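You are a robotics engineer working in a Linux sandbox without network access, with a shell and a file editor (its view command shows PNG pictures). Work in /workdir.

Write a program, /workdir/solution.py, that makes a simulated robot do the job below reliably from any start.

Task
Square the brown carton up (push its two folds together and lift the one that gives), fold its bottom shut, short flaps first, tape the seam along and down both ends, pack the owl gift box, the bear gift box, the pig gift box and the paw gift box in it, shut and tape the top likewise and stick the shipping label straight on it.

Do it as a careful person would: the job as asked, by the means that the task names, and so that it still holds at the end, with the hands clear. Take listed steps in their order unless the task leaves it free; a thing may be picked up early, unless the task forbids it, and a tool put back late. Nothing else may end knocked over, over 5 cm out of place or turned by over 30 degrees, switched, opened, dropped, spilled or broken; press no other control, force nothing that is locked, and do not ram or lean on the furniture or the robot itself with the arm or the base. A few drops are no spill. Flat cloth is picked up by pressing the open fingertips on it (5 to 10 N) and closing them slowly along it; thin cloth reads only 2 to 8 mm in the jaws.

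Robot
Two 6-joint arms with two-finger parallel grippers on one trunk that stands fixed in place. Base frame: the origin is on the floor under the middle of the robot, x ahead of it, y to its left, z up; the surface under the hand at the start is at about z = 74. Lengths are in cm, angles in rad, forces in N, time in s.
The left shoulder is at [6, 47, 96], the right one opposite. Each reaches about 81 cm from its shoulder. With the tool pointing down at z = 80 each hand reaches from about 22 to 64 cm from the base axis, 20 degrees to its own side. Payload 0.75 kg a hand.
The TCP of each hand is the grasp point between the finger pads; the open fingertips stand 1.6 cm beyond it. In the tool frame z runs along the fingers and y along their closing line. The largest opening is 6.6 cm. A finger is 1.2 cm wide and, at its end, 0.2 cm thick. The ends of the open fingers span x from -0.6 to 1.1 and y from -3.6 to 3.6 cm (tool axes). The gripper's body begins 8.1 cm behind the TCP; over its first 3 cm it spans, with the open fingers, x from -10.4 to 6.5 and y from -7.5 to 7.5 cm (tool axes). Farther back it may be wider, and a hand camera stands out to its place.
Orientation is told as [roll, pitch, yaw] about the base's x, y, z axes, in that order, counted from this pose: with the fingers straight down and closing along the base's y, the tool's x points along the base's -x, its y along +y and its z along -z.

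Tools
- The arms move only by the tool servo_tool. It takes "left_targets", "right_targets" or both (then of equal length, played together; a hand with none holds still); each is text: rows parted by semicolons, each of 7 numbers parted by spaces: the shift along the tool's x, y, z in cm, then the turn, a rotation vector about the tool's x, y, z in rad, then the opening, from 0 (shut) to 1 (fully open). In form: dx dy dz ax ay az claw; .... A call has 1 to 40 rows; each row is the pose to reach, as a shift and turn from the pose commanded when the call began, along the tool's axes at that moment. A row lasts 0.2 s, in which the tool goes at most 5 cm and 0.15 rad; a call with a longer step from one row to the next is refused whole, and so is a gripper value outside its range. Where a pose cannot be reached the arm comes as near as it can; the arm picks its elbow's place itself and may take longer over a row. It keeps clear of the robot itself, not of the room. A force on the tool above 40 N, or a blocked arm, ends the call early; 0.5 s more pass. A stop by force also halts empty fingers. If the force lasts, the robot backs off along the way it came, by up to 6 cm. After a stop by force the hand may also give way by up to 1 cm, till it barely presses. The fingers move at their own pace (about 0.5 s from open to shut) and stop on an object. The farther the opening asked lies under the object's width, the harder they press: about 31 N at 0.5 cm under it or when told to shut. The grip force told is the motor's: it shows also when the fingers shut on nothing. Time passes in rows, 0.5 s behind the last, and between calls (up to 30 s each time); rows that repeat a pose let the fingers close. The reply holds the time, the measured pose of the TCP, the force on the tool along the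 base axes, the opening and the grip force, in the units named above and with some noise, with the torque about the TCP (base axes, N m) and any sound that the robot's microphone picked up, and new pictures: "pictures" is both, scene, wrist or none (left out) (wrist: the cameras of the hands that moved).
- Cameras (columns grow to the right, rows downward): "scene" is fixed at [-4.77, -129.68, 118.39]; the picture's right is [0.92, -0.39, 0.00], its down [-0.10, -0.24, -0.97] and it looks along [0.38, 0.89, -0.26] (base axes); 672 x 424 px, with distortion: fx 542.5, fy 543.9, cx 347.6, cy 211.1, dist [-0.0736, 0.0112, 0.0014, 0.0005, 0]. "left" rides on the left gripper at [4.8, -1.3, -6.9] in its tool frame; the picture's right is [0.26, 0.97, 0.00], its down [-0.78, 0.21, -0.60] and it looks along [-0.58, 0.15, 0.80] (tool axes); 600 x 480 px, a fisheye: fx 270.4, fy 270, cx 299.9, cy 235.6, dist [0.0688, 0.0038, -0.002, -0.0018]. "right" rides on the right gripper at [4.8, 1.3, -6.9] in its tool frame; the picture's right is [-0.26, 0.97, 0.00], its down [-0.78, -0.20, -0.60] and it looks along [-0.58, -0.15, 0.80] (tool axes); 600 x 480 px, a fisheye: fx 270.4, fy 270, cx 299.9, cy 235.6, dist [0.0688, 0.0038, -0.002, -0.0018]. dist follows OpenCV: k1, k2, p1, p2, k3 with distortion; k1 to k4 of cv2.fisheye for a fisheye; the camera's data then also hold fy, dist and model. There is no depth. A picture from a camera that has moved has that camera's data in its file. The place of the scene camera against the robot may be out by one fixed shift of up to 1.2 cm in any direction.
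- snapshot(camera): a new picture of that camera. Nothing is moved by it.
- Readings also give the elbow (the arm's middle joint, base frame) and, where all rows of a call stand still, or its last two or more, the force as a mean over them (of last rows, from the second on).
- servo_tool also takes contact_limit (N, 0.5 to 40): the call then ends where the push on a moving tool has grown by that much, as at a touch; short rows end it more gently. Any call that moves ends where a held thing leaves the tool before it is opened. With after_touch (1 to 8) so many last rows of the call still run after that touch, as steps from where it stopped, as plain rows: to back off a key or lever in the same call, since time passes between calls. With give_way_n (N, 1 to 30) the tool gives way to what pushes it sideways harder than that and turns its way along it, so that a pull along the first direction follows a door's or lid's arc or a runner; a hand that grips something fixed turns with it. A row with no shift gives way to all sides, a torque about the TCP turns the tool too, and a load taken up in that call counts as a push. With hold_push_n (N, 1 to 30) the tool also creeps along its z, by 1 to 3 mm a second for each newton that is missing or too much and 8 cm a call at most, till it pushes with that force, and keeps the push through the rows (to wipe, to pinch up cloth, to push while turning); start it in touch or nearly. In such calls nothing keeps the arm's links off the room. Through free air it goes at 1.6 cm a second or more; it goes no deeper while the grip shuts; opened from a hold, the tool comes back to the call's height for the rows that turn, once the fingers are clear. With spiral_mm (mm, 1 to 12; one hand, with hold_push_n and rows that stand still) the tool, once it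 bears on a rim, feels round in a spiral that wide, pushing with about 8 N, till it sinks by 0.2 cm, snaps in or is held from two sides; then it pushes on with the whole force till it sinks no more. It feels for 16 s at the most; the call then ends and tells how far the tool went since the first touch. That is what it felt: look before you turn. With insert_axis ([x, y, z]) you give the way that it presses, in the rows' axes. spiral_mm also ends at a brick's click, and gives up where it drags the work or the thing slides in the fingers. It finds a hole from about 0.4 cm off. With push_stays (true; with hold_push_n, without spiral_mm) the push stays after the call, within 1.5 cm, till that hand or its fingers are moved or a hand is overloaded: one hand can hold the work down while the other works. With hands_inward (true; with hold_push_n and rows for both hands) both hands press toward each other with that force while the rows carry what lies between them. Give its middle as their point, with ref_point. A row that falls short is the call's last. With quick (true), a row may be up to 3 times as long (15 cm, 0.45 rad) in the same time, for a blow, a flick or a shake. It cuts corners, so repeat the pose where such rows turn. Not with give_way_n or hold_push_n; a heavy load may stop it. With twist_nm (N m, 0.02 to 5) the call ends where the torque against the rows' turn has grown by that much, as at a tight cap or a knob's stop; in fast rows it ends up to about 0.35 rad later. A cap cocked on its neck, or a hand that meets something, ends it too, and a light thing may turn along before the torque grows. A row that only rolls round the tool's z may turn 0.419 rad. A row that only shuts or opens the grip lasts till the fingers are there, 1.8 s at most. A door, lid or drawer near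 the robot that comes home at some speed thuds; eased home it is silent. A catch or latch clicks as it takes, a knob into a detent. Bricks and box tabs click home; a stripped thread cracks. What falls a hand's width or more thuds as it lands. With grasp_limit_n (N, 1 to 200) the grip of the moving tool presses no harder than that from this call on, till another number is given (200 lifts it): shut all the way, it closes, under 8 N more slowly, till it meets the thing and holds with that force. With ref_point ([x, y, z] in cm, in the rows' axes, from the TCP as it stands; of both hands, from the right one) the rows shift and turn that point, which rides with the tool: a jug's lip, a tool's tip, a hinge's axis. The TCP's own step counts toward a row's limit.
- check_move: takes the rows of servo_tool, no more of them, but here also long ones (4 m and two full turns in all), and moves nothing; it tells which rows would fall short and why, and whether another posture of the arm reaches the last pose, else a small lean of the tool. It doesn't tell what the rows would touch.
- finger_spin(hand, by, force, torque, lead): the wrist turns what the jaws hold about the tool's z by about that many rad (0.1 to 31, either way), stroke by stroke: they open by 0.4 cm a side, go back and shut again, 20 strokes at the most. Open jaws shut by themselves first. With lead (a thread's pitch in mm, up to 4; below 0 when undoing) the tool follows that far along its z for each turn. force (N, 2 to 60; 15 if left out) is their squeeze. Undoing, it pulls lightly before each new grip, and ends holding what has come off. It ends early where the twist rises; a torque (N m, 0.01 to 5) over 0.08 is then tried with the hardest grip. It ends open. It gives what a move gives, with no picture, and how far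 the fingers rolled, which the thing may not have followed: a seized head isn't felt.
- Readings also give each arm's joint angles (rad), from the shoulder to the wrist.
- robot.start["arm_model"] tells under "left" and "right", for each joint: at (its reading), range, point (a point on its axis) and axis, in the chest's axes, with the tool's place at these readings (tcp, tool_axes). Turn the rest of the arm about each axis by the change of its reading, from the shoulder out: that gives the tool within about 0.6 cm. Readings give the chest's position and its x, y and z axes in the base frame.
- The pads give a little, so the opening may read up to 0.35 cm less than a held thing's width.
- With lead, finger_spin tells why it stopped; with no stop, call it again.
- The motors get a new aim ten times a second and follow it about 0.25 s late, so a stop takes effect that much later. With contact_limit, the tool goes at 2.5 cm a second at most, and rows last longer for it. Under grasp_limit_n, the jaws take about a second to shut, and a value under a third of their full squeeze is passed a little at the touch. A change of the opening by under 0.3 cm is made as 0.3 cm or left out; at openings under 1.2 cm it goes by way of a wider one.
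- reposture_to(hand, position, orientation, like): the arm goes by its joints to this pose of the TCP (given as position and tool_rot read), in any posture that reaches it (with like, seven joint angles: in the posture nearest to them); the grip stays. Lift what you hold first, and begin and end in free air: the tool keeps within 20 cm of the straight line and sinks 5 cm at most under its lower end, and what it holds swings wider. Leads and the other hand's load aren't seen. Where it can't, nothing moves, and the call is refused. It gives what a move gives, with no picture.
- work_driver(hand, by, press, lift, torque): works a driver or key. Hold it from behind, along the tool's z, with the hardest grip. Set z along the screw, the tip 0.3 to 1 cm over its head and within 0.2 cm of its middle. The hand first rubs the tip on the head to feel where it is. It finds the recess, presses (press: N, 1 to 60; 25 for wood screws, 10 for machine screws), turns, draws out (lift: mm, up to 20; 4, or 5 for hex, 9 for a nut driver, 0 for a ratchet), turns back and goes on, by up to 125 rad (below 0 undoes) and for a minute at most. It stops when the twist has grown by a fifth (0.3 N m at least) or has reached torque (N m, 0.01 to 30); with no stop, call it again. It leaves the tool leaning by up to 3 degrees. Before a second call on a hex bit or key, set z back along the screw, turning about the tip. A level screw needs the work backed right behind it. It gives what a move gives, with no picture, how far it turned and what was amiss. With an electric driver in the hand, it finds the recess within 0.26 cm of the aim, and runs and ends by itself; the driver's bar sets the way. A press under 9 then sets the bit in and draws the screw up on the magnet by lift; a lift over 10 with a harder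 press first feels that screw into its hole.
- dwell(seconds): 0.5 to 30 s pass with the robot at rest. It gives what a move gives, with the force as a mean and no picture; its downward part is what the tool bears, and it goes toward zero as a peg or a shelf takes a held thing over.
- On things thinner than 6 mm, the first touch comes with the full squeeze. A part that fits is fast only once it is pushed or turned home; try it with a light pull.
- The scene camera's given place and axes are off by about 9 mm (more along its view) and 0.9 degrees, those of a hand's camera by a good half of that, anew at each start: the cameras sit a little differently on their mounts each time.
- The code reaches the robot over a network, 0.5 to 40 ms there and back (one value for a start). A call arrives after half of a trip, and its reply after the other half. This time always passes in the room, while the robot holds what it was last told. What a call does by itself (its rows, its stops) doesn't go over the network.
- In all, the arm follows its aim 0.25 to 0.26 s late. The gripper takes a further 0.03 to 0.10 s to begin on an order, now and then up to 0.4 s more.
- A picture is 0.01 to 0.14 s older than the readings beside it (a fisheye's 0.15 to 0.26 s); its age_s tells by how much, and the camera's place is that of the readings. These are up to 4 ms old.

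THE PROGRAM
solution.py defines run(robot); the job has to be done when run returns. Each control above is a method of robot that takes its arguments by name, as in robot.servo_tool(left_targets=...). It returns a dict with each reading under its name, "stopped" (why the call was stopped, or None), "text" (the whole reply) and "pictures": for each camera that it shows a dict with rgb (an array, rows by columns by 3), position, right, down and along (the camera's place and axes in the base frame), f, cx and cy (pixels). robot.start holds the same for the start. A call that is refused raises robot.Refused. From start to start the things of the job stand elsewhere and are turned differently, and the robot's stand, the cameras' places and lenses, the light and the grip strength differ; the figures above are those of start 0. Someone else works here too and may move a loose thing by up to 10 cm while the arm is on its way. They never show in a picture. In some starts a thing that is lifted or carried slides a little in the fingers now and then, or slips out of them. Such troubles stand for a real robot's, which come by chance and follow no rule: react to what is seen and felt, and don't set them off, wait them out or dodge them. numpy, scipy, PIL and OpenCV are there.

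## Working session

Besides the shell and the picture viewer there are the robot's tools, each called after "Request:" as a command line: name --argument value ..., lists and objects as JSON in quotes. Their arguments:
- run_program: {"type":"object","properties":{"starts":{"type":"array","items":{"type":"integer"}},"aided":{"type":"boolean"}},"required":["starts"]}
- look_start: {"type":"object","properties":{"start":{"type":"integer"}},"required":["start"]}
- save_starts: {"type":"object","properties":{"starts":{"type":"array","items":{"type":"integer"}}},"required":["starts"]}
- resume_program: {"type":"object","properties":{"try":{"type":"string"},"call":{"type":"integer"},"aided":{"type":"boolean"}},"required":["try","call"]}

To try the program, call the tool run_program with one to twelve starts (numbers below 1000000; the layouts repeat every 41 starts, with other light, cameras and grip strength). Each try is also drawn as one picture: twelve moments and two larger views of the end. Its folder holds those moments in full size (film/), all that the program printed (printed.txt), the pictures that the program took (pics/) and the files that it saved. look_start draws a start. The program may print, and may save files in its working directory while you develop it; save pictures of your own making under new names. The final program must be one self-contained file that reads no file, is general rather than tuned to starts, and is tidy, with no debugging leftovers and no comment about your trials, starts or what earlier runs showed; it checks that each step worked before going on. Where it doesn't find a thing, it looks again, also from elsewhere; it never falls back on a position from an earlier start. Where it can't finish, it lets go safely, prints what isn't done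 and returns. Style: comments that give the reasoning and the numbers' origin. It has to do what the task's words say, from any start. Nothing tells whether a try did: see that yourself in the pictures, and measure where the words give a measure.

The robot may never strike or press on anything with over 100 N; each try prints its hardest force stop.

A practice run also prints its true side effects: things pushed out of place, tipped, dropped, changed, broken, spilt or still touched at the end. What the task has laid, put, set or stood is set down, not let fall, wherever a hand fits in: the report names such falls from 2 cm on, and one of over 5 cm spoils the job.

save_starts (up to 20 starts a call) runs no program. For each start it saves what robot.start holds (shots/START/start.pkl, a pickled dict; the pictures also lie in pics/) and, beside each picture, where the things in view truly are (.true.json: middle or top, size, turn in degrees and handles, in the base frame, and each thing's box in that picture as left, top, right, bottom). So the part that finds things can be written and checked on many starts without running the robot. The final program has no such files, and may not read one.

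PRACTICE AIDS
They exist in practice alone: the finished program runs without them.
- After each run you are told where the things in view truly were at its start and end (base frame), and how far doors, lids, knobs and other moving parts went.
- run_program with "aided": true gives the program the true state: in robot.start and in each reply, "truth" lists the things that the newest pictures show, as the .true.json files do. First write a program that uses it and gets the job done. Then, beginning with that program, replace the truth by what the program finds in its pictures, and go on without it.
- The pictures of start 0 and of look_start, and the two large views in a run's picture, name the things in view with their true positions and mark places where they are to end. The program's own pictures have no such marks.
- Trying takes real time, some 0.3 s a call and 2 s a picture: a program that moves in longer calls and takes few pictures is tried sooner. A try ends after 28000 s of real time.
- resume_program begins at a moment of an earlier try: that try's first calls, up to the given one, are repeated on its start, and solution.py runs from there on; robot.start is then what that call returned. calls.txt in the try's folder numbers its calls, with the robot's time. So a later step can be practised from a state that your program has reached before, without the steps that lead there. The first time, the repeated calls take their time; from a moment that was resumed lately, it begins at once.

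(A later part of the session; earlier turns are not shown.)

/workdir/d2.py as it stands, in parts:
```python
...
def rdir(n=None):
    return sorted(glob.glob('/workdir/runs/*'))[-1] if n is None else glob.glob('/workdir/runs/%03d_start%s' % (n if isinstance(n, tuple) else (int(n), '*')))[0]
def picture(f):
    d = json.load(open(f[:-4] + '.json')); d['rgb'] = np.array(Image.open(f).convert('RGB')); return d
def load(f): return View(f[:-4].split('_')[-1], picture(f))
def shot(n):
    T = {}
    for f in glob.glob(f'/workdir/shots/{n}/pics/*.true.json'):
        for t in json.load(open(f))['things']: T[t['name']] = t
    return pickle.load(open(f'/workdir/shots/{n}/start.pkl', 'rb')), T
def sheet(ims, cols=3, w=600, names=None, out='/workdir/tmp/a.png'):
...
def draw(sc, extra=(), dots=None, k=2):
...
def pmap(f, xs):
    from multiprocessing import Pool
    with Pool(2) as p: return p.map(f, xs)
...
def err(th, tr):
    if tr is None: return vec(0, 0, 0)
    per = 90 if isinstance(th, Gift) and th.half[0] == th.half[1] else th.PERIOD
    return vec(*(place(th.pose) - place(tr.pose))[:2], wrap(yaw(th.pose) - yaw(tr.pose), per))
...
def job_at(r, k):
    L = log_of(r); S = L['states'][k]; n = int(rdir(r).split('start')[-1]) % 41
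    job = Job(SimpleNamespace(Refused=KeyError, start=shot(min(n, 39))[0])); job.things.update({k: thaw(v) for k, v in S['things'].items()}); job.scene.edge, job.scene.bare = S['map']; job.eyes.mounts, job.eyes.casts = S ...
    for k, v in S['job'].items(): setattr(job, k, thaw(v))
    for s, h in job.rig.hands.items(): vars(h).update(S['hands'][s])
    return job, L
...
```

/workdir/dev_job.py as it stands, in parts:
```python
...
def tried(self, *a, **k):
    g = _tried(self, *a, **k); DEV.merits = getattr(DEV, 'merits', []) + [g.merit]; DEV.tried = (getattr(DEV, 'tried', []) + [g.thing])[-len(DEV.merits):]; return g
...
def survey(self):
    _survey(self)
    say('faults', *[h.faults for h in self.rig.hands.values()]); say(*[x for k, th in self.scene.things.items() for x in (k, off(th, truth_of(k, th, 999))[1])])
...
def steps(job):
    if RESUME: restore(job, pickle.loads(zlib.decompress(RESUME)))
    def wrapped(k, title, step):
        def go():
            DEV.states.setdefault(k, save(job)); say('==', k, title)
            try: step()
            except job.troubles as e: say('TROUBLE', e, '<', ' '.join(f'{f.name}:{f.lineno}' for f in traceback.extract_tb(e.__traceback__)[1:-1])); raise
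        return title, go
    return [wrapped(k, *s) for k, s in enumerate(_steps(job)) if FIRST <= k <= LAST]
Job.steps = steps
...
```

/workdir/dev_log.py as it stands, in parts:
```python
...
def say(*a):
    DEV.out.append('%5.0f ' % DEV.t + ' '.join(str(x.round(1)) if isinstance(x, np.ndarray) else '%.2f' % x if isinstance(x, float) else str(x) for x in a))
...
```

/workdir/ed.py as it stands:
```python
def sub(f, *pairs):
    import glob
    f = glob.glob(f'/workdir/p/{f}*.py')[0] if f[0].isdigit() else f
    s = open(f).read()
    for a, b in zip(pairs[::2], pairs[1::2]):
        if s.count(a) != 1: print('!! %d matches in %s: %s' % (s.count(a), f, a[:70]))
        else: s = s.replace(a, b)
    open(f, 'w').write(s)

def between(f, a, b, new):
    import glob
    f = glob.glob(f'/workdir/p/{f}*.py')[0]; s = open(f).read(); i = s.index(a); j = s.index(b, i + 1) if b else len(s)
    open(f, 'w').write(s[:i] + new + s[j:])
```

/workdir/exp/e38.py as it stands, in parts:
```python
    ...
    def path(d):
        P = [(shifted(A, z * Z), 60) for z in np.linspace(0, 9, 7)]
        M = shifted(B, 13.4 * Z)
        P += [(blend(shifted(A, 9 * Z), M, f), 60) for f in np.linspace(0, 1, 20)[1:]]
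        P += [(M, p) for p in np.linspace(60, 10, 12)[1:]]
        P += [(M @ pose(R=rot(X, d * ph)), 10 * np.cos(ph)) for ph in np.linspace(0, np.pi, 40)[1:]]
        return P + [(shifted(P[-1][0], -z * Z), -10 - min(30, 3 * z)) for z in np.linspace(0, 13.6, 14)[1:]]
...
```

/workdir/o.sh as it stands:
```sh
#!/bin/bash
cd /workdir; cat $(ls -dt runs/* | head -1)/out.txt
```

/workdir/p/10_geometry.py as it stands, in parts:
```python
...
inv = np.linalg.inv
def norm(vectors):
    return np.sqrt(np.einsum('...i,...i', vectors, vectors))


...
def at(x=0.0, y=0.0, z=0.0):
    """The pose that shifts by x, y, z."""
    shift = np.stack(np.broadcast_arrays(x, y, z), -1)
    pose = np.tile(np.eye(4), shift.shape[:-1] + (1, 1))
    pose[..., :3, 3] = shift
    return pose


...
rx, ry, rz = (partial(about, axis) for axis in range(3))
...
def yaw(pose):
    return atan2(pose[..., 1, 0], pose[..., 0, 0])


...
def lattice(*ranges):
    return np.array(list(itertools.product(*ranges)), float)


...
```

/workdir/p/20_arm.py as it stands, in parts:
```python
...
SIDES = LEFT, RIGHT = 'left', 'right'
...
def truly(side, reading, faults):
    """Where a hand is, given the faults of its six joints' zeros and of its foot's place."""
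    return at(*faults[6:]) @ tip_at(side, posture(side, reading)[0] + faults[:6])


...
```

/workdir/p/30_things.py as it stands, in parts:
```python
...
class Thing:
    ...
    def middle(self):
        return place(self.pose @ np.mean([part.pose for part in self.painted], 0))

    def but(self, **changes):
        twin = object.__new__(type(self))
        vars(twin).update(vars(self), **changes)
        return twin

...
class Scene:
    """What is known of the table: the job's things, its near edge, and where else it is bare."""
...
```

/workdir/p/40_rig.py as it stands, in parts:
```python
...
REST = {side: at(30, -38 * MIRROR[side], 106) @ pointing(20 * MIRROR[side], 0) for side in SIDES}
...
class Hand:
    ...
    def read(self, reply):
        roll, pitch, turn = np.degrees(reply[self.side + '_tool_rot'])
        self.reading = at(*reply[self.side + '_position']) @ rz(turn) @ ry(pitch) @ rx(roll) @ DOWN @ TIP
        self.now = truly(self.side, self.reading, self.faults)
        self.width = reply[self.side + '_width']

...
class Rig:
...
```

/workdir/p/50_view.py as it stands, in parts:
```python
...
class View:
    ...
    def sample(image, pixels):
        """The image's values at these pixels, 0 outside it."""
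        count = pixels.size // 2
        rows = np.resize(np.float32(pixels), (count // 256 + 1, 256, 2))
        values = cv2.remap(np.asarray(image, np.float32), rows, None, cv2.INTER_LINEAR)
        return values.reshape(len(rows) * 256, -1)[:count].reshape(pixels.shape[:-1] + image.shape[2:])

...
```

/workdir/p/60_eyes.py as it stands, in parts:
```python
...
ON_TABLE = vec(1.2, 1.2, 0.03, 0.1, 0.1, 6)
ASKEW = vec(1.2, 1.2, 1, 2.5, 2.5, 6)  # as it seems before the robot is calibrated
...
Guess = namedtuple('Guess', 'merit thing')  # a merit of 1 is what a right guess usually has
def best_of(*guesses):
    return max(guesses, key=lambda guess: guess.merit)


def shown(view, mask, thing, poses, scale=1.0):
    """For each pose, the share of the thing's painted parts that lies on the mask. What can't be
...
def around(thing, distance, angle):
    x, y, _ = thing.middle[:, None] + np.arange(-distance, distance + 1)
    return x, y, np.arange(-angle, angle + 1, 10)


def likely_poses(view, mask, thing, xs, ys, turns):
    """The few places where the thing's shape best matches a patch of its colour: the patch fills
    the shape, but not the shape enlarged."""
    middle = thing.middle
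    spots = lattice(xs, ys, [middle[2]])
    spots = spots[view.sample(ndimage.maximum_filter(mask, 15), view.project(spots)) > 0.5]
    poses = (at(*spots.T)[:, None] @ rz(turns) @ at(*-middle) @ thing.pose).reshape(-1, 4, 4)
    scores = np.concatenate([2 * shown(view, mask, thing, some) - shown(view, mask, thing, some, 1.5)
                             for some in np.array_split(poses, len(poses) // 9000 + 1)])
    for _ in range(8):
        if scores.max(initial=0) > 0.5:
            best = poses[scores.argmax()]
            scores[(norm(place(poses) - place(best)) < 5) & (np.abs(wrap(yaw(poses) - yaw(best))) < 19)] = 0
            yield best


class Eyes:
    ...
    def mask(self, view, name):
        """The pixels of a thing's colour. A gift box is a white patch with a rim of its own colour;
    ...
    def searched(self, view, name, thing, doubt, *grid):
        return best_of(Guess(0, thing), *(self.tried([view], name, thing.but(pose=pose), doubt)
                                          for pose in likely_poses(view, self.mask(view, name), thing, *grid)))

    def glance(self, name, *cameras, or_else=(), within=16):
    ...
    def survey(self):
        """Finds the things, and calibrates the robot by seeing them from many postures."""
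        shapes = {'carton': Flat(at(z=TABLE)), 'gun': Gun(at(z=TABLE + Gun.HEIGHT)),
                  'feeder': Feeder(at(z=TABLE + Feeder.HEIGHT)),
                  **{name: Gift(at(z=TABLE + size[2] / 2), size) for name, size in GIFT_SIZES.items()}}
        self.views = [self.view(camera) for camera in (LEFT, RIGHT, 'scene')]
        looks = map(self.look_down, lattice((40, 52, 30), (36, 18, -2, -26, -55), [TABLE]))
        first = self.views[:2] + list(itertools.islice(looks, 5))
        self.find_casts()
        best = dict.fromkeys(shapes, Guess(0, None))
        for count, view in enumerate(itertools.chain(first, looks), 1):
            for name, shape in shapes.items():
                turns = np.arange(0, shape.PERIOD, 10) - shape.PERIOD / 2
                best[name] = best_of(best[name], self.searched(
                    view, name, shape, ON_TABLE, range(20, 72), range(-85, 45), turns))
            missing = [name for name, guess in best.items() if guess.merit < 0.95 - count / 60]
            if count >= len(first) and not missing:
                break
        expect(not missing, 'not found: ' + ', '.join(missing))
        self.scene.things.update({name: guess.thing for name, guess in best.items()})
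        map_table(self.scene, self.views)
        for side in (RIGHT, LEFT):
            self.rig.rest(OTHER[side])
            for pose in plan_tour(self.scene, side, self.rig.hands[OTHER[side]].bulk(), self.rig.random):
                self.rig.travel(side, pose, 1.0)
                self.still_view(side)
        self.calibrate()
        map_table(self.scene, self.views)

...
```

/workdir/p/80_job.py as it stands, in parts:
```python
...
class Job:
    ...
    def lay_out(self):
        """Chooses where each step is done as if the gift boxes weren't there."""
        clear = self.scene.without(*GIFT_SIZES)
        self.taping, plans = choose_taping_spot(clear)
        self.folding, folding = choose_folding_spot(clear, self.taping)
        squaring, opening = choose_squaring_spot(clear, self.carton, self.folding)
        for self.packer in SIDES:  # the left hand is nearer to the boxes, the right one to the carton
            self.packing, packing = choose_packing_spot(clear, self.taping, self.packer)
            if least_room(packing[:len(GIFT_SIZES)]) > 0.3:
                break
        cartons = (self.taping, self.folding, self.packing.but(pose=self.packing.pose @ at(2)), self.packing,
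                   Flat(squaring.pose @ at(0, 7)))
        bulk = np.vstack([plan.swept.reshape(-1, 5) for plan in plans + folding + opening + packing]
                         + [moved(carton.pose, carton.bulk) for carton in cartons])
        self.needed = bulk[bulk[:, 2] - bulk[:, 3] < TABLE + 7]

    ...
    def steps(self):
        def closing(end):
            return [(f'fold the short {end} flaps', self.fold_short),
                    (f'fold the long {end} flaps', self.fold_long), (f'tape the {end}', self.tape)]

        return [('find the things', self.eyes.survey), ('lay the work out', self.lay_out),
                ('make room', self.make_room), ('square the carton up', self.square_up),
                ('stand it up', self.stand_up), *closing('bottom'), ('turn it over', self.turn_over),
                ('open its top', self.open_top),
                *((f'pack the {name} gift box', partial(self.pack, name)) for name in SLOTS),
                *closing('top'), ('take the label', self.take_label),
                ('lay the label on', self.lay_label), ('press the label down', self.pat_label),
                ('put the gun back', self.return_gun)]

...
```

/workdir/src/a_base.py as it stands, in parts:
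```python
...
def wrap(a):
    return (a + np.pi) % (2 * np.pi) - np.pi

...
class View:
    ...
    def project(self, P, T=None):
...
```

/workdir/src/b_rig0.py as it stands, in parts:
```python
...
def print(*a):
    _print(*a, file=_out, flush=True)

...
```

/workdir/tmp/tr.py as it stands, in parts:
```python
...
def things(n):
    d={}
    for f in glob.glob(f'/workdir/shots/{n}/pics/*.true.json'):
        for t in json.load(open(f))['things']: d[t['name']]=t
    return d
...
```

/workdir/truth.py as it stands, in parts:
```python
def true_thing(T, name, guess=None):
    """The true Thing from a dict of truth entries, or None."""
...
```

View /workdir/tmp/a.png

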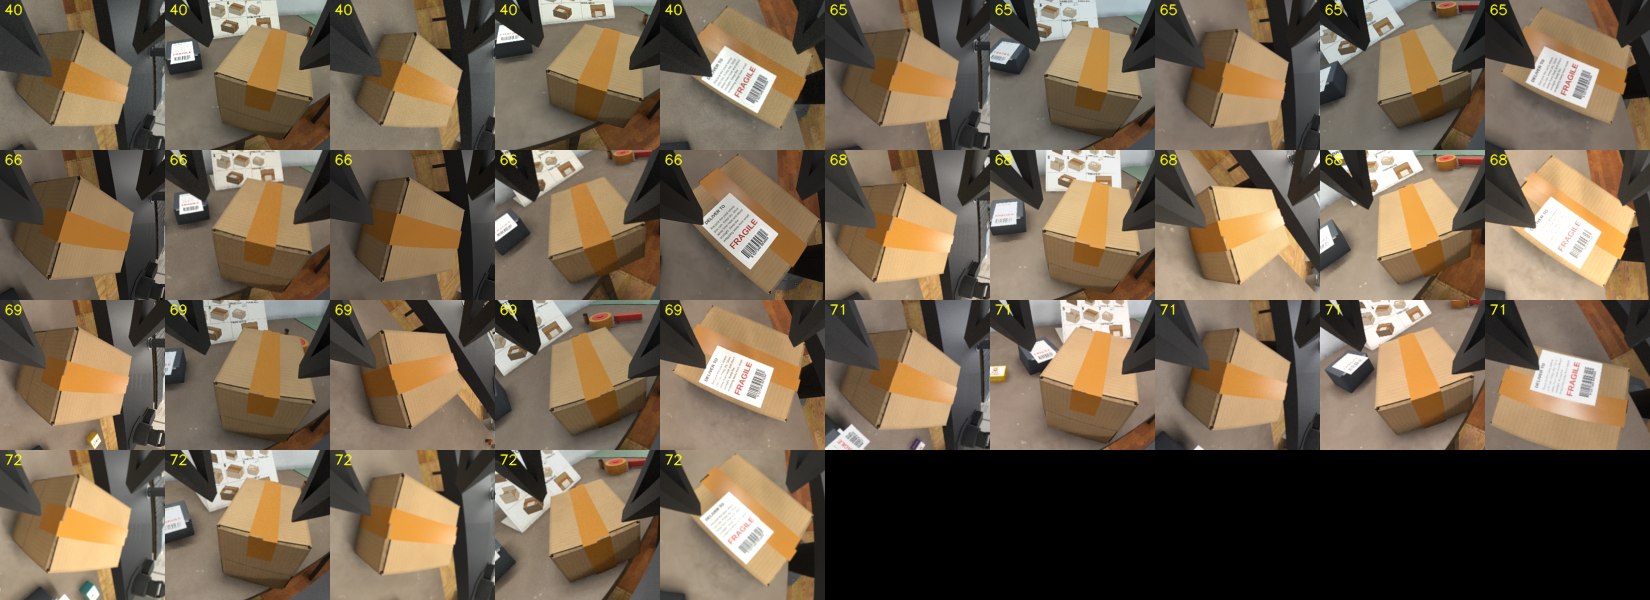

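Request:
run_program --starts '[70]' --aided true

```text
start 70: the program ran to its end; ended at 168 s after 81 calls; force stops 0; side effects: none; picture: runs/107_start70/film.png
truly, at the start (base frame, cm): owl gift box middle [45.0, 12.1, 76.1], turned 97.0 degrees; brown carton inside top [46.3, -18.4, 82.3], turned -91.0 degrees; bear gift box middle [33.8, 18.9, 75.6], turned 46.0 degrees; pig gift box middle [44.3, -0.7, 75.7], turned -83.0 degrees; paw gift box middle [35.7, -1.1, 75.4], turned -113.0 degrees; shipping label middle [55.1, 4.2, 81.5], turned -76.0 degrees; brown carton front bottom flap middle [41.6, -18.3, 74.2], turned to 0.0 degrees (shut 90.0, open 0.0); brown carton left bottom flap middle [42.1, -15.3, 74.8], turned to 0.0 degrees (shut 90.0, open 0.0); brown carton back bottom flap middle [41.4, -34.3, 75.1], turned to 0.0 degrees (shut 90.0, open 0.0); brown carton right bottom flap middle [41.8, -37.3, 74.5], turned to -0.0 degrees (shut 90.0, open 0.0); brown carton left wall middle [50.8, -15.4, 74.8], turned to 2.0 degrees (shut 90.0, open 0.0); brown carton back wall middle [50.5, -34.4, 75.1], turned to 178.0 degrees (shut 90.0, open 0.0); label feeder middle [57.6, 4.8, 77.7], turned -76.0 degrees; brown carton right wall middle [50.5, -37.5, 74.5], turned to 2.0 degrees (shut 90.0, open 0.0); brown carton left top flap middle [59.5, -15.6, 74.8], turned to 0.0 degrees (shut 90.0, open 0.0); brown carton front top flap middle [59.9, -18.6, 74.2], turned to 0.0 degrees (shut 90.0, open 0.0)
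truly, at the end (base frame, cm): brown carton middle [50.8, -18.4, 74.2], turned -91.0 degrees; owl gift box middle [45.0, 12.1, 76.1], turned 97.0 degrees; brown carton inside top [46.3, -18.4, 82.3], turned -91.0 degrees; bear gift box middle [33.8, 18.9, 75.6], turned 46.0 degrees; pig gift box middle [44.3, -0.7, 75.7], turned -83.0 degrees; paw gift box middle [35.7, -1.1, 75.4], turned -113.0 degrees; shipping label middle [55.1, 4.2, 81.5], turned -76.0 degrees; little owl middle [36.5, 46.0, 75.9], turned -90.0 degrees; brown carton back bottom flap middle [41.4, -34.3, 75.1], turned to 0.0 degrees (shut 90.0, open 0.0); brown carton right bottom flap middle [41.8, -37.3, 74.5], turned to -0.0 degrees (shut 90.0, open 0.0); picket fence middle [44.5, 47.5, 75.9], turned -90.0 degrees; brown carton back wall middle [50.5, -34.4, 75.1], turned to 178.0 degrees (shut 90.0, open 0.0); picket fence middle [52.0, 46.0, 75.9], turned -90.0 degrees; brown carton right wall middle [50.5, -37.5, 74.5], turned to 2.0 degrees (shut 90.0, open 0.0); brown carton front bottom flap middle [41.6, -18.3, 74.2], turned to 0.0 degrees (shut 90.0, open 0.0); brown carton left bottom flap middle [42.1, -15.3, 74.8], turned to 0.0 degrees (shut 90.0, open 0.0)
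truly, parts that move: brown carton front bottom flap turns from 90 (shut) to 0 (open) degrees: 0 at the start, 0 to 0 on the way, 0 at the end; brown carton left bottom flap turns from 90 (shut) to 0 (open) degrees: 0 at the start, 0 to 0 on the way, 0 at the end; brown carton back bottom flap turns from 90 (shut) to 0 (open) degrees: 0 at the start, 0 to 0 on the way, 0 at the end; brown carton right bottom flap turns from 90 (shut) to 0 (open) degrees: -0 at the start, -0 to -0 on the way, -0 at the end; brown carton left wall turns from 90 (shut) to 0 (open) degrees: 2 at the start, 2 to 2 on the way, 2 at the end; brown carton back wall turns from 90 (shut) to 0 (open) degrees: 178 at the start, 178 to 178 on the way, 178 at the end; brown carton right wall turns from 90 (shut) to 0 (open) degrees: 2 at the start, 2 to 2 on the way, 2 at the end; brown carton left top flap turns from 90 (shut) to 0 (open) degrees: 0 at the start, 0 to 0 on the way, 0 at the end
Done.
```

```bash
cd /workdir && ./o.sh | head -6 | cut -c1-260; sed -n '/^# ---- Where/,$p' p/70_plans.py | head -150; grep -n "^# ----" p/70_plans.py
```

```text
    0 == 0 find the things
  131 faults [-0.9 -0.2  0.3  4.2  1.5 -0.4  0.5  0.2  0.2] [-1.5  0.3 -0.3  4.5 -0.2  0.2 -0.7 -0.3  0.2]
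  131 carton [-0.4 -0.1  0.1 -0.3] gun [-0.4 -0.1  0.   1.7] feeder [-0.6 -0.3 -0.  -0.1] owl [-0.4 -0.3 -0.  -0.2] bear [-0.2 -0.2  0.  -0.7] pig [-0.4 -0.2  0.  -0.9] paw [-0.3 -0.1 -0.  -0.6]
  131 == 1 lay the work out
  168 real 183 s, 54 calls, 30 pictures
# ---- Where each step is done

SHORT_FOLD, LONG_FOLD = 145, 90  # a crease that is held for 20 s keeps 0.6 of its bend
EASED, SPREAD = -20, -45  # flaps that stand so are out of a hand's way, or of a loaded one's
SPLAY, SPLAYED = {EASED: -35, SPREAD: -72}, (EASED, EASED, SPREAD, SPREAD)


def cheapest(candidates, planner):
    """Of (cost, value) pairs, the value for which the planner's plans add least, with these."""
    lowest, choice = np.inf, None
    for cost, value in sorted(candidates, key=lambda candidate: candidate[0]):
        plans, more = [], iter(planner(value))
        while cost < lowest - 0.3:
            plan = next(more, None)
            if plan is None:
                lowest, choice = cost, (value, plans)
            else:
                plans.append(plan)
                cost += plan.cost
    expect(choice, 'there is no room for the carton on the table')
    return choice


def carton_spots(scene, carton, xs, ys, azimuths, inside):
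    """Places where the carton stands clear, with its middle at least `inside` the table's edge."""
    for x, y, azimuth in lattice(xs, ys, azimuths):
        spot = carton.standing(x, y, azimuth)
        room = scene.gaps(moved(spot.pose, spot.bulk), scene.blocks('carton')).min()
        margin = scene.inside_edge(place(spot.pose)) - inside
        if room > 1 and margin > 0:
            yield max(4 - room, 0) ** 2 / 3 + max(4 - margin, 0) ** 2 / 8, spot


def spots_near(scene, carton, xs, ys, turns, bother):
    x, y, _ = place(carton.pose)
    for cost, spot in carton_spots(scene, carton, x + vec(*xs), y + vec(*ys), yaw(carton.pose) + vec(*turns), 7):
        yield cost + bother + apart(spot.pose, carton.pose)[0] / 8, spot


def taping_plans(scene, carton):
    holds = plan_hold(scene, carton)
    yield from holds
    for hang in (GUN_HANG - 5, GUN_STOP):
        yield plan_tape(scene, carton, gun_grip(hang), holds)


def upright_at(carton, flaps):
    return Carton(None, flaps, floored=True).put_at(carton)


def choose_taping_spot(scene):
    """The gun gets round both ends only if the seam runs from the far right to the near left."""
    def plans(carton):
        yield from taping_plans(scene, upright_at(carton, SPLAYED))
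        shut = carton.with_flaps(range(4), 90)
        x, y, _ = place(carton.pose)
        yield plan_turn_over(scene, shut, upright_at(carton, SPLAYED).standing(x, y + 6, 105))
        yield plan_steady(scene, shut)
        yield from taping_plans(scene, carton)
        for end in (carton.with_flaps(LONG, EASED), upright_at(carton, SPLAYED)):
            yield from plan_bend(scene, end.with_flaps(SHORT, 90), LONG, LONG_FOLD)

    spots = carton_spots(scene, Carton(None), range(32, 49, 2), range(-26, -3, 2), (127, 135, 143, 151), 7.5)
    return cheapest([(cost + (norm(place(spot.pose) - SHOULDER[RIGHT]) / 4 - 11.3) ** 2 / 4, spot)
                     for cost, spot in spots], plans)


def choose_folding_spot(scene, taping):
    """For the short flaps the left hand points straight down, so the taping spot may be too far."""
    def plans(carton):
        for end in (carton.with_flaps(LONG, EASED), upright_at(carton, SPLAYED)):
            yield from plan_bend(scene, end, SHORT, SHORT_FOLD)
            if carton is not taping:
                yield plan_slide(scene, end.with_flaps(SHORT, 90), end.put_at(taping))
        yield from plan_bend(scene, carton, LONG, SPLAY[EASED])

    return cheapest([(0, taping), *spots_near(scene, taping, range(-8, 5, 2), range(0, 15, 2), (0, -15, -30), 3)], plans)


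def packing_plans(scene, carton, side):
    for name in ('paw', 'pig', 'owl', 'bear'):
        yield plan_pack(scene, carton, name, side, pointing(0, PACKING_LEAN) @ PAD)


def choose_packing_spot(scene, taping, side=LEFT):
    """Near enough to the left arm, and where the right one can set the carton down and fetch it."""
    def plans(carton):
        yield from packing_plans(scene, carton, side)
        yield plan_turn_over(scene, taping.with_flaps(range(4), 90), carton)
        yield plan_slide(scene, carton.with_flaps(range(4), 0), carton, LEFT)
        yield plan_slide(scene, carton, upright_at(taping, SPLAYED))
        for pair in (LONG, SHORT):
            yield from plan_bend(scene, carton.with_flaps(pair, 0), pair, SPLAY[SPLAYED[pair[0]]])

    return cheapest(carton_spots(scene, upright_at(taping, SPLAYED), range(28, 47, 2), range(-18, 13, 2),
                                 (85, 95, 105, 115, 125, 135), 5.5), plans)


def choose_squaring_spot(scene, flat, folding):
    """Where the carton lies, or else the nearest place with room for both hands at its folds."""
    def plans(spot):
        yield from plan_square(scene, spot)
        yield plan_stand(scene, raised(Flat(spot.pose @ at(0, 2)), 90), folding)
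        if spot is not flat:
            yield from itertools.chain(*plan_drag(scene, flat, spot))

    spots = [(0, flat)]
    for x, y, turn in lattice(range(-15, 10, 3), range(-12, 19, 3), range(-36, 37, 12)):
        pose = at(x, y) @ flat.pose @ Flat.MIDDLE @ rz(turn) @ inv(Flat.MIDDLE)
        ends = apply(pose @ Flat.MIDDLE, [(0, -LENGTH - WIDTH - 3, 0), (0, LENGTH + WIDTH + 3, 0)])
        if scene.inside_edge(ends).min() > 7:
            spots.append((6 + np.hypot(x, y) / 8 + abs(turn) / 12, Flat(pose)))
    return cheapest(spots, plans)


def choose_labelling_spot(scene, carton):
    """Where the carton stands, or else the nearest place that leaves the way to the feeder free."""
    def plans(spot):
        there = scene.without(carton=spot)
        yield (taken := plan_take_label(there, scene.things['feeder']))
        yield plan_lay_label(there, spot, label_grip(taken.choice))
        if spot is not carton:
            yield from itertools.chain(*plan_drag(scene, carton, spot))

    return cheapest([(0, carton), *spots_near(scene, carton, range(-8, 5, 2), range(-16, 9, 2), [0], 8)], plans)

39:# ---- Gift boxes
121:# ---- Squaring up
210:# ---- Flaps
267:# ---- Taping
365:# ---- Turning over
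407:# ---- The label
452:# ---- Where each step is done
```

```bash
cd /workdir && export OMP_NUM_THREADS=1 OPENBLAS_NUM_THREADS=1 && ls runs/106_start70/pics/*.png | sed 's/.*\///; s/.png//' | tr '\n' ' '; echo; ls runs/107_start70/pics/*.png | wc -l; tail -14 runs/106_start70/calls.txt | tr '\n' ';'; sed -n '/^MAP_X/,$p' p/30_things.py | head -50; sed -n '/^def map_table/,$p' p/50_view.py
```

```text
000_left 000_right 000_scene 001_left 002_right 003_scene 008_left 011_left 016_right 019_right 023_right 028_left 032_left 038_right 041_right 045_right 049_right 053_right 057_right 061_right 064_right 068_right 074_left 077_left 081_left 084_left 088_left 091_left 095_left 098_left 102_left 
30
78 132.8 s servo_tool;79 133.8 s dwell;80 133.8 s snapshot;81 135.9 s servo_tool;82 136.9 s dwell;83 136.9 s snapshot;84 158.7 s dwell;85 162.0 s servo_tool;86 164.2 s dwell;87 166.4 s dwell;88 168.6 s dwell;89 170.8 s dwell;90 173.1 s dwell;91 177.8 s servo_tool;MAP_X, MAP_Y = np.arange(10, 95, 0.5), np.arange(-95, 70, 0.5)

# One way of doing a step: the hand and its waypoints, the least clearance on the way, how much is
# wrong with it in all, the balls that it sweeps, and the values of the options that it took.
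Plan = namedtuple('Plan', 'side path room cost swept choice')


def shortfall(room, enough):
    """What too little clearance costs; a collision costs far more."""
    return np.maximum(enough - room, 0) ** 2 + 30 * np.maximum(0.1 - room, 0)


def least_room(plans):
    return min(plan.room for plan in plans)


class Scene:
    """What is known of the table: the job's things, its near edge, and where else it is bare."""

    def __init__(self):
        self.things = {}
        self.edge = vec(0, 17)  # x = edge[0] * y + edge[1]
        # Distance from the nearest foreign thing. Until the table has been seen it is taken to
        # be covered with them, about 20 cm high.
        self.bare = np.full((len(MAP_X), len(MAP_Y)), -9.0)

    def blocks(self, *left_out):
        return [block for name, thing in self.things.items() if name not in left_out
                for block in thing.blocks()]

    def without(self, *names, **added):
        scene = Scene()
        scene.edge, scene.bare = self.edge, self.bare
        scene.things = {name: thing for name, thing in self.things.items() if name not in names} | added
        return scene

    def inside_edge(self, points):
        return points[..., 0] - np.polyval(self.edge, points[..., 1])

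    def gap_to_foreign(self, bulk):
        """Of foreign things only the ground is known. They are taken to rise from it at 2 in 1,
        which is steeper than the leaflet that leans behind the work."""
        i = np.clip((bulk[..., 0] - MAP_X[0]) * 2, 0, len(MAP_X) - 1).astype(int)
        j = np.clip((bulk[..., 1] - MAP_Y[0]) * 2, 0, len(MAP_Y) - 1).astype(int)
        rise = np.maximum(bulk[..., 2] - TABLE - 2, 0)
        return (0.9 * self.bare[i, j] + 0.45 * rise - bulk[..., 3]).min(-1)

    def gaps(self, bulk, blocks, bare=3.0):
        """Clearances of a set of balls, one for each obstacle, along the last axis."""
        blocks = [TABLE_TOP._replace(bare=bare), *FIXED, *blocks]
def map_table(scene, views):
    """Finds the table's near edge and where foreign things stand on it.

    A cell is taken if many of the views show another colour than the table's at it or next to it;
    that also finds thin upright things. Lamps of different colours tint the table unevenly, so its
    colour is fitted as a smooth field, to the ground amid the job's things.
    """
    cells = np.dstack([*np.meshgrid(MAP_X, MAP_Y, indexing='ij'), np.full(scene.bare.shape, TABLE)])
    x, y = (cells[..., 0] - 45) / 30, cells[..., 1] / 50
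    terms = np.dstack([np.ones_like(x), x, y, x * y / 3, x * x / 3, y * y / 3])
    known = np.vstack([moved(b.pose, filling(b.half + 1, 1.6)) for b in scene.blocks()])
    marks = np.array([place(b.pose) for b in scene.blocks()])
    amid = cv2.fillConvexPoly(np.zeros(x.shape, np.uint8), cv2.convexHull(
        np.int32(2 * (marks[:, [1, 0]] - (MAP_Y[0], MAP_X[0])))), 1) > 0
    near = ndimage.distance_transform_edt(~amid) < 20
    bare, behind, other = (np.zeros(x.shape, bool) for _ in range(3))
    votes, voters = np.zeros((2, *x.shape))
    for view in views:
        pixels = view.project(cells)
        colour = view.sample(cv2.medianBlur(view.colour, 3), pixels)
        clear = view.sample(view.clear, pixels) > 0.99
        covered = view.sample(view.covered_by(known), pixels) > 0
        if view.camera in SIDES:  # a hand's tilt is too uncertain for flat angles
            clear &= norm(cells - place(view.pose)) < 1.7 * (view.pose[2, 3] - TABLE)
        ground = near & clear & ~covered
        if ground.sum() > 1000:
            scale = vec(0.09, 0.13, 0.6)
            off = colour - terms @ robust_fit(terms[ground], colour[ground],
                                              np.median(colour[ground], 0), scale)
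            alike = (norm(off / scale) < 1) & (off[..., 2] < 0.35)
            bare |= clear & ~covered & ndimage.binary_opening(alike, iterations=2)
            other |= clear & ~covered & ~alike
            behind |= clear & covered
            steep = clear & ~covered & (view.camera in SIDES)
            votes += steep & (ndimage.uniform_filter(np.float32(steep & ~alike), 7) > 0.1)
            voters += steep
    patches = ndimage.label(bare | behind | amid)[0]
    bare &= np.isin(patches, patches[amid])
    first = bare.argmax(0)
    rims = [j for j, i in enumerate(first) if other[max(i - 4, 0):i, j].any() and MAP_X[i] < 40]
    expect(len(rims) > 30, 'the near edge of the table is not seen')
    edge = MAP_X[first[rims]]
    scene.edge = robust_fit(np.vander(MAP_Y[rims], 2), edge, np.percentile(edge, 35), 5.0)
    free = bare | behind | amid | (scene.inside_edge(cells) < 3)
    free = ~ndimage.binary_opening(~free, iterations=2, border_value=1)
    ours = np.min([gap_to_block(balls(cells[:, :, None], 4), block) for block in scene.blocks()], 0) < 0
    free &= (votes <= 0.3 * voters) | ours | amid | (scene.inside_edge(cells) < 4)
    scene.bare = (ndimage.distance_transform_edt(free) - ndimage.distance_transform_edt(~free)) / 2
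```

```bash
cd /workdir && export OMP_NUM_THREADS=1 OPENBLAS_NUM_THREADS=1 && cat >> d2.py <<'E'
def pics_of(r): return sorted(glob.glob(rdir(r) + '/pics/*.png'), key=lambda f: (int(os.path.basename(f).split('_')[0]), f))
def replay_survey(r, hook=None):
    """the survey of a final-build try, from its pictures alone"""
    S = shot(0)[0]; rig = Rig(SimpleNamespace(start=S), Scene()); E = Eyes(rig); fs = pics_of(r)
    mount = {s: inv(rig.hands[s].reading) @ View(s, S['pictures'][s]).pose for s in SIDES}
    def put(s, pose): h = rig.hands[s]; h.reading = pose; h.now = h.aim = truly(s, pose, h.faults)
    for s, f in zip(SIDES, fs): put(s, load(f).pose @ inv(mount[s]))
    fs = fs[3:]
    def snapshot(camera):
        f = next(f for f in fs if f.endswith(camera + '.png')); fs.remove(f)
        if camera in SIDES: put(camera, load(f).pose @ inv(mount[camera]))
        return {'pictures': {camera: picture(f)}}
    rig.robot.snapshot = snapshot; rig.wait = lambda s: 0; rig.travel = lambda *a: 0; rig.rest = lambda *ss: [put(s, REST[s]) for s in ss]
    if hook: hook(E)
    E.survey(); return E
E
cat > tmp/q1.py <<'E'
exec(open('d2.py').read())
E=replay_survey((106,70)); job,L=job_at(107,1)
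for n,t in E.scene.things.items(): print(n,err(t,job.things[n]),end=' ')
print(E.scene.edge,job.scene.edge)
sheet([draw(E.scene,k=3),draw(job.scene,k=3)]+[v.rgb[::-1,::-1] for v in E.views[5:7]],2,500)
E
python3 tmp/q1.py
```

```text
carton [ 13.75 -17.56  88.71] gun [ 0.45 -1.57  1.1 ] feeder [0.59 0.57 0.43] owl [ 0.47  0.64 -0.11] bear [0.54 0.55 0.34] pig [0.48 0.65 0.26] paw [ 0.48  0.68 -0.02] [ 0.   28.42] [ 0.01 28.23]
```

View /workdir/tmp/a.png

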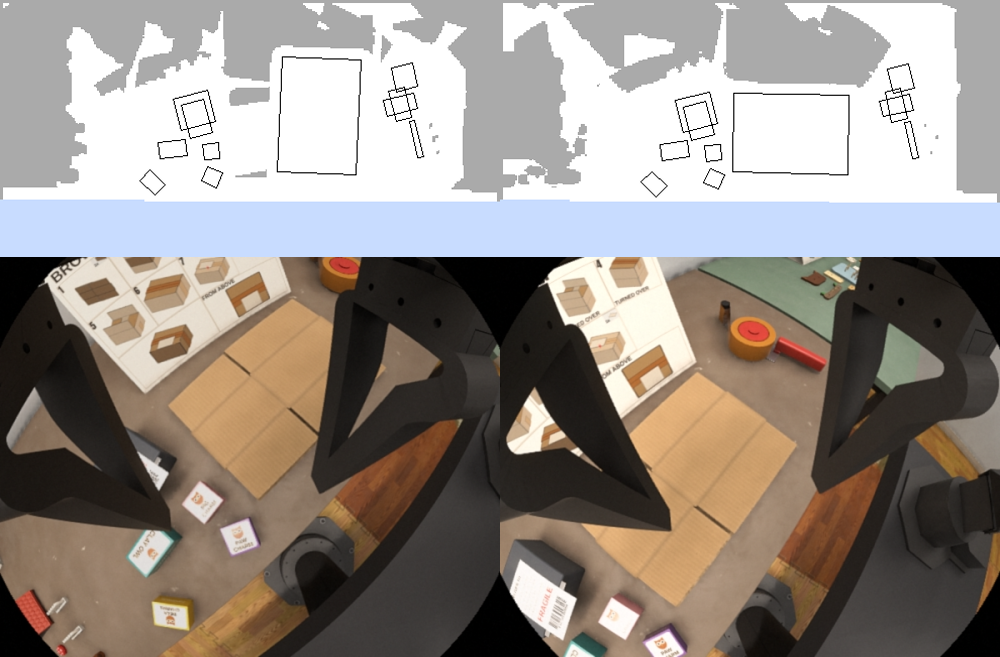

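```bash
cd /workdir && export OMP_NUM_THREADS=1 OPENBLAS_NUM_THREADS=1 && cat > tmp/q1.py <<'E'
exec(open('d2.py').read())
class Stop(Exception): pass
def stop(*a): raise Stop
map_table=stop
def one(s):
    G={}
    def hook(E):
        f=E.searched
        def g(view,name,*a):
            r=f(view,name,*a); G.setdefault(name,[]).append(r); return r
        E.searched=g
    try: replay_survey((106,s),hook)
    except Stop: pass
    o=str(s)
    for n,gs in G.items():
        P=90 if n in('pig','paw') else gs[0].thing.PERIOD
        agree=lambda a,b: norm(a.middle-b.middle)<7 and abs(wrap(yaw(a.pose)-yaw(b.pose),P))<15
        sup=[sum(max(b.merit-.5,0) for b in gs if agree(a.thing,b.thing))+a.merit/10 for a in gs]; w=gs[np.argmax(sup)]
        o+='\n  %s '%n+' '.join('%.0f'%(100*g.merit) for g in gs if agree(w.thing,g.thing) and g.merit>.5)+' / '+' '.join('%.0f(%.0f,%.0f)'%(100*g.merit,norm(g.thing.middle-w.thing.middle),wrap(yaw(g.thing.pose)-yaw(w.thing.pose))) for g in gs if not agree(w.thing,g.thing) and g.merit>.6)
    return o
print('\n'.join(pmap(one,[40,65,66,68,69,70,71,72])))
E
python3 tmp/q1.py; sed -n '/^class Thing/,/^class Gun/p' p/30_things.py | grep -n "PERIOD\|^class"; sed -n '/^class Flat/,/^class Carton/p' p/30_things.py
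```

```text
40
  carton 58 108 74 105 114 / 
  gun 92 126 107 / 
  feeder 108 64 / 
  owl 76 105 85 99 / 
  bear 90 93 97 93 / 
  pig 66 99 94 / 
  paw 85 78 105 101 / 
65
  carton 69 68 80 81 87 / 
  gun 74 103 121 / 
  feeder 96 87 / 
  owl 99 102 104 61 / 
  bear 89 74 93 88 / 
  pig 96 83 96 102 100 88 / 
  paw 104 79 105 99 / 
66
  carton 117 108 96 / 69(8,-90)
  gun 81 130 106 / 
  feeder 102 / 
  owl 105 107 73 74 96 / 
  bear 94 77 100 91 75 / 
  pig 73 91 80 / 
  paw 90 109 100 97 / 
68
  carton 100 80 104 111 / 60(55,-1)
  gun 67 126 120 / 
  feeder 94 70 / 
  owl 102 53 98 88 89 / 
  bear 99 84 87 98 80 / 
  pig 76 85 92 85 / 
  paw 104 97 87 97 98 / 
69
  carton 63 103 84 96 113 / 
  gun 60 130 127 / 97(5,45)
  feeder 109 71 92 72 / 
  owl 100 103 95 99 100 / 
  bear 84 110 105 / 69(3,89)
  pig 88 95 97 95 94 / 
  paw 107 101 80 107 104 / 
70
  carton 93 80 / 82(78,91) 70(10,94) 63(14,90) 80(9,96) 60(75,95)
  gun 98 75 / 60(11,90)
  feeder 78 68 81 / 70(51,-17)
  owl 92 78 85 79 86 86 85 / 
  bear 92 97 106 74 67 100 / 
  pig 63 63 79 82 103 96 84 100 / 
  paw 88 102 90 106 83 64 / 
71
  carton 69 113 112 109 / 69(14,5)
  gun 120 61 122 111 / 
  feeder 93 / 
  owl 88 96 100 97 / 
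  bear 101 71 67 100 89 / 
  pig 76 93 67 95 89 / 
  paw 101 101 94 98 98 61 / 
72
  carton 59 98 114 94 / 78(12,-91)
  gun 93 122 117 / 
  feeder 60 75 88 / 
  owl 104 84 82 91 95 / 
  bear 106 101 81 / 
  pig 106 90 90 85 / 
  paw 110 81 89 98 / 
1:class Thing:
6:    PERIOD = 180  # turned by so much, it looks the same
45:class Gift(Thing):
58:class Label(Thing):
65:class Feeder(Thing):
67:    HEIGHT, PERIOD = 7.5, 360
72:class Gun(Thing):
class Flat(Thing):
    """The carton as it comes. Its frame is on the table under the middle of its lower long wall,
    with x toward the top flaps and y toward the left fold."""
    MIDDLE, HALF = at(0, -WIDTH, 0.6), vec(DEPTH, LENGTH + WIDTH, 0.6)
    ANGLE = 2  # the short walls' slope, by which the right fold stands 0.55 cm off the table
    parts = [Block(MIDDLE, HALF)]
    bulk = moved(MIDDLE, filling(HALF, 1.0))
    outline = rectangle(MIDDLE @ rx(-1) @ at(z=0.2), *HALF[:2])


class Carton(Thing):
```

```bash
cd /workdir && export OMP_NUM_THREADS=1 OPENBLAS_NUM_THREADS=1 && cat > tmp/q1.py <<'E'
exec(open('d2.py').read())
class Stop(Exception): pass
def stop(*a): raise Stop
map_table=stop
def cm(view,mask,thing,xs,ys,turns):
    poses=(at(*lattice(xs,ys,[thing.middle[2]]).T)[:,None]@rz(turns)@at(*-thing.middle)@thing.pose).reshape(-1,4,4)
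    return (2*shown(view,mask,thing,poses)-shown(view,mask,thing,poses,1.5)).max()
def one(s):
    G={}; H=[]
    def hook(E):
        f=E.searched; H.extend([E,f])
        def g(view,name,*a):
            r=f(view,name,*a); G.setdefault(name,[]).append(r); return r
        E.searched=g
    try: replay_survey((106,s),hook)
    except Stop: pass
    E,f=H; o=str(s); T=shot(min(s%41,39))[1]; E.scene.things.clear()
    for n,gs in G.items():
        P=90 if n in('pig','paw') else gs[0].thing.PERIOD
        agree=lambda a,b: norm(a.middle-b.middle)<7 and abs(wrap(yaw(a.pose)-yaw(b.pose),P))<15
        gs=[g for g in gs if g.merit>.6]
        if all(agree(gs[0].thing,g.thing) for g in gs): continue
        for g in gs:
            t=g.thing; a=[cm(v,E.mask(v,n),t,*around(t,6,10)) for v in E.views]; b=[f(v,n,t,ASKEW,*around(t,6,10)).merit for v in E.views]
            o+='\n %s %s %.0f m%.2f A %.2f B %.2f max %.2f'%(n,t.middle[:2].round(),yaw(t.pose),g.merit,np.sum(a),np.maximum(np.array(b)-.7,0).sum(),max(b))
    return o
print('\n'.join(pmap(one,[66,69,70,71,72])))
E
python3 tmp/q1.py
```

```text
66
 carton [ 45. -26.] -1 m1.17 A 9.24 B 1.91 max 1.20
 carton [ 52. -23.] -91 m0.69 A 7.32 B 0.56 max 0.93
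 carton [ 45. -25.] 0 m1.08 A 9.25 B 1.91 max 1.21
 carton [ 45. -24.] 0 m0.96 A 9.25 B 1.89 max 1.20
69
 gun [ 54. -48.] 61 m0.97 A 4.36 B 0.57 max 0.96
 gun [ 50. -44.] 17 m1.30 A 6.66 B 1.69 max 1.29
 gun [ 48. -45.] 16 m1.27 A 6.80 B 1.69 max 1.27
 bear [31. 28.] -81 m0.84 A 8.44 B 1.34 max 1.09
 bear [31. 28.] -80 m1.10 A 8.33 B 1.31 max 1.08
 bear [31. 28.] -80 m1.05 A 8.44 B 1.33 max 1.09
 bear [32. 25.] 8 m0.69 A 6.66 B 0.00 max 0.70
70
 carton [18. 31.] -1 m0.82 A 5.79 B 0.13 max 0.83
 carton [ 52. -28.] 2 m0.70 A 10.13 B 1.84 max 1.18
 carton [ 52. -24.] -1 m0.63 A 10.10 B 1.84 max 1.18
 carton [ 54. -28.] 4 m0.80 A 10.12 B 1.81 max 1.18
 carton [ 58. -36.] -91 m0.93 A 8.06 B 0.97 max 1.15
 carton [ 56. -35.] -92 m0.80 A 8.12 B 0.98 max 1.14
 carton [31. 34.] 4 m0.60 A 5.84 B 0.00 max 0.60
 gun [ 69. -74.] 111 m0.60 A 4.56 B 0.00 max 0.70
 gun [ 59. -70.] 21 m0.98 A 6.75 B 0.87 max 1.15
 gun [ 54. -66.] 14 m0.75 A 6.71 B 1.04 max 1.22
 feeder [58.  4.] 13 m0.78 A 9.62 B 1.05 max 1.02
 feeder [ 66. -45.] -2 m0.70 A 8.37 B 0.00 max 0.68
 feeder [55.  7.] 9 m0.68 A 10.01 B 1.05 max 1.00
 feeder [56.  5.] 15 m0.81 A 9.84 B 1.12 max 1.01
71
 carton [ 46. -21.] 17 m0.69 A 9.32 B 2.04 max 1.18
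 carton [ 43. -24.] 14 m1.13 A 9.35 B 1.94 max 1.18
 carton [ 44. -10.] 19 m0.69 A 7.42 B 0.41 max 0.86
 carton [ 43. -24.] 14 m1.12 A 9.32 B 2.32 max 1.18
 carton [ 43. -23.] 14 m1.09 A 9.32 B 1.90 max 1.17
72
 carton [ 40. -20.] -5 m0.98 A 9.07 B 2.18 max 1.17
 carton [ 31. -13.] -96 m0.78 A 7.99 B 0.29 max 0.84
 carton [ 40. -21.] -5 m1.14 A 9.08 B 2.13 max 1.16
 carton [ 39. -21.] -6 m0.94 A 9.06 B 2.18 max 1.17
```

```bash
cd /workdir && export OMP_NUM_THREADS=1 OPENBLAS_NUM_THREADS=1 && cat > tmp/e.py <<'E'
from ed import *
between('60', 'def likely_poses(', '    for _ in range(8):', '''def colour_matches(view, mask, thing, xs, ys, turns):
    """Poses near patches of the thing's colour, and how well each matches: a patch should fill
    the thing's shape, but not the shape enlarged."""
    middle = thing.middle
    spots = lattice(xs, ys, [middle[2]])
    spots = spots[view.sample(ndimage.maximum_filter(mask, 15), view.project(spots)) > 0.5]
    poses = (at(*spots.T)[:, None] @ rz(turns) @ at(*-middle) @ thing.pose).reshape(-1, 4, 4)
    return poses, np.concatenate([2 * shown(view, mask, thing, some) - shown(view, mask, thing, some, 1.5)
                                  for some in np.array_split(poses, len(poses) // 9000 + 1)])


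def likely_poses(poses, scores):
    """The best few that aren't alike."""
''')
sub('60', '''        return best_of(Guess(0, thing), *(self.tried([view], name, thing.but(pose=pose), doubt)
                                          for pose in likely_poses(view, self.mask(view, name), thing, *grid)))
''', '''        poses = likely_poses(*colour_matches(view, self.mask(view, name), thing, *grid))
        return best_of(Guess(0, thing), *(self.tried([view], name, thing.but(pose=pose), doubt) for pose in poses))

    def most_backed(self, name, guesses):
        """Two edges in one picture can mislead, so the colours in all the pictures have a say."""
        masks = {view: self.mask(view, name) for view in self.views}
        return max(guesses, key=lambda guess: guess.merit > 0.55 and guess.merit + sum(
            colour_matches(view, mask, guess.thing, *around(guess.thing, 6, 10))[1].max(initial=1 / 3)
            for view, mask in masks.items()) / 2)
''', '''        best = dict.fromkeys(shapes, Guess(0, None))
''', '''        guesses = {name: [] for name in shapes}
''', '''                best[name] = best_of(best[name], self.searched(
                    view, name, shape, ON_TABLE, range(20, 72), range(-85, 45), turns))
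            missing = [name for name, guess in best.items() if guess.merit < 0.95 - count / 60]
            if count >= len(first) and not missing:
                break
''', '''                guesses[name].append(self.searched(view, name, shape, ON_TABLE, range(20, 72), range(-85, 45), turns))
            if count >= len(first):
                best = {name: self.most_backed(name, guesses[name]) for name in shapes}
                missing = [name for name, guess in best.items() if guess.merit < 0.95 - count / 60]
                if not missing:
                    break
''')
sub('80', '''        """Chooses where each step is done as if the gift boxes weren't there."""
''', '''        """Chooses where each step is done as if the gift boxes weren't there."""
        self.eyes.survey()
''', '''[('find the things', self.eyes.survey), ('lay the work out', self.lay_out),''', '''[('find the things and lay the work out', self.lay_out),''')
E
PYTHONPATH=. python3 tmp/e.py; sed -i 's/enumerate(_steps(job)) if FIRST/enumerate(_steps(job), 1) if FIRST/' dev_job.py; grep -n "steps()" dry.py | cut -c1-160; sed -n '/^def colour_matches/,/^class Eyes/p' p/60_eyes.py | tail -14; cat > tmp/q1.py <<'E'
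exec(open('d2.py').read())
def one(s):
    t=time.process_time()
    try: E=replay_survey((106,s))
    except Exception as e: return s,repr(e)
    T=shot(s%41)[1] if s!=40 else None
    return s,len(E.views),round(time.process_time()-t),T and [err(th,true_thing(T,n.replace('carton','flat'))).round(1) for n,th in E.scene.things.items() if n!='gun']
for r in pmap(one,[70,66,69,72]): print(*r)
E
python3 tmp/q1.py | sed 's/array//g'
```

```text
38:    for k, (title, step) in enumerate(job.steps()):
    return poses, np.concatenate([2 * shown(view, mask, thing, some) - shown(view, mask, thing, some, 1.5)
                                  for some in np.array_split(poses, len(poses) // 9000 + 1)])


def likely_poses(poses, scores):
    """The best few that aren't alike."""
    for _ in range(8):
        if scores.max(initial=0) > 0.5:
            best = poses[scores.argmax()]
            scores[(norm(place(poses) - place(best)) < 5) & (np.abs(wrap(yaw(poses) - yaw(best))) < 19)] = 0
            yield best


class Eyes:
70 28 43 [([-0.4, -0.2, -0.4]), ([-0.5, -0.3,  0.3]), ([-0.3, -0.3, -0.3]), ([-0.2, -0.3, -0.3]), ([-0.3, -0.2, -0.9]), ([-0.3, -0.2, -0.5])]
66 26 33 [([-0.7, -0.2, -0. ]), ([-0.7, -0.1, -0.5]), ([-0.6, -0.1, -0.4]), ([-0.6, -0.1,  0.1]), ([-0.7, -0.1,  0.5]), ([-0.7, -0.1, -0.6])]
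69 26 35 [([-0. ,  0.4,  0.7]), ([-0.4,  0.4,  0.1]), ([-0.3,  0.4,  0.2]), ([-0.4,  0.3,  0.1]), ([-0.3,  0.4,  0.4]), ([-0.4,  0.3, -0.3])]
72 26 33 [([ 0.7,  0. , -0.1]), ([ 0.8, -0.1,  0.2]), ([ 0.8, -0.1, -0.4]), ([ 0.8, -0.2, -0.1]), ([ 0.8, -0.1, -0.3]), ([ 0.9, -0.1,  0.2])]
```

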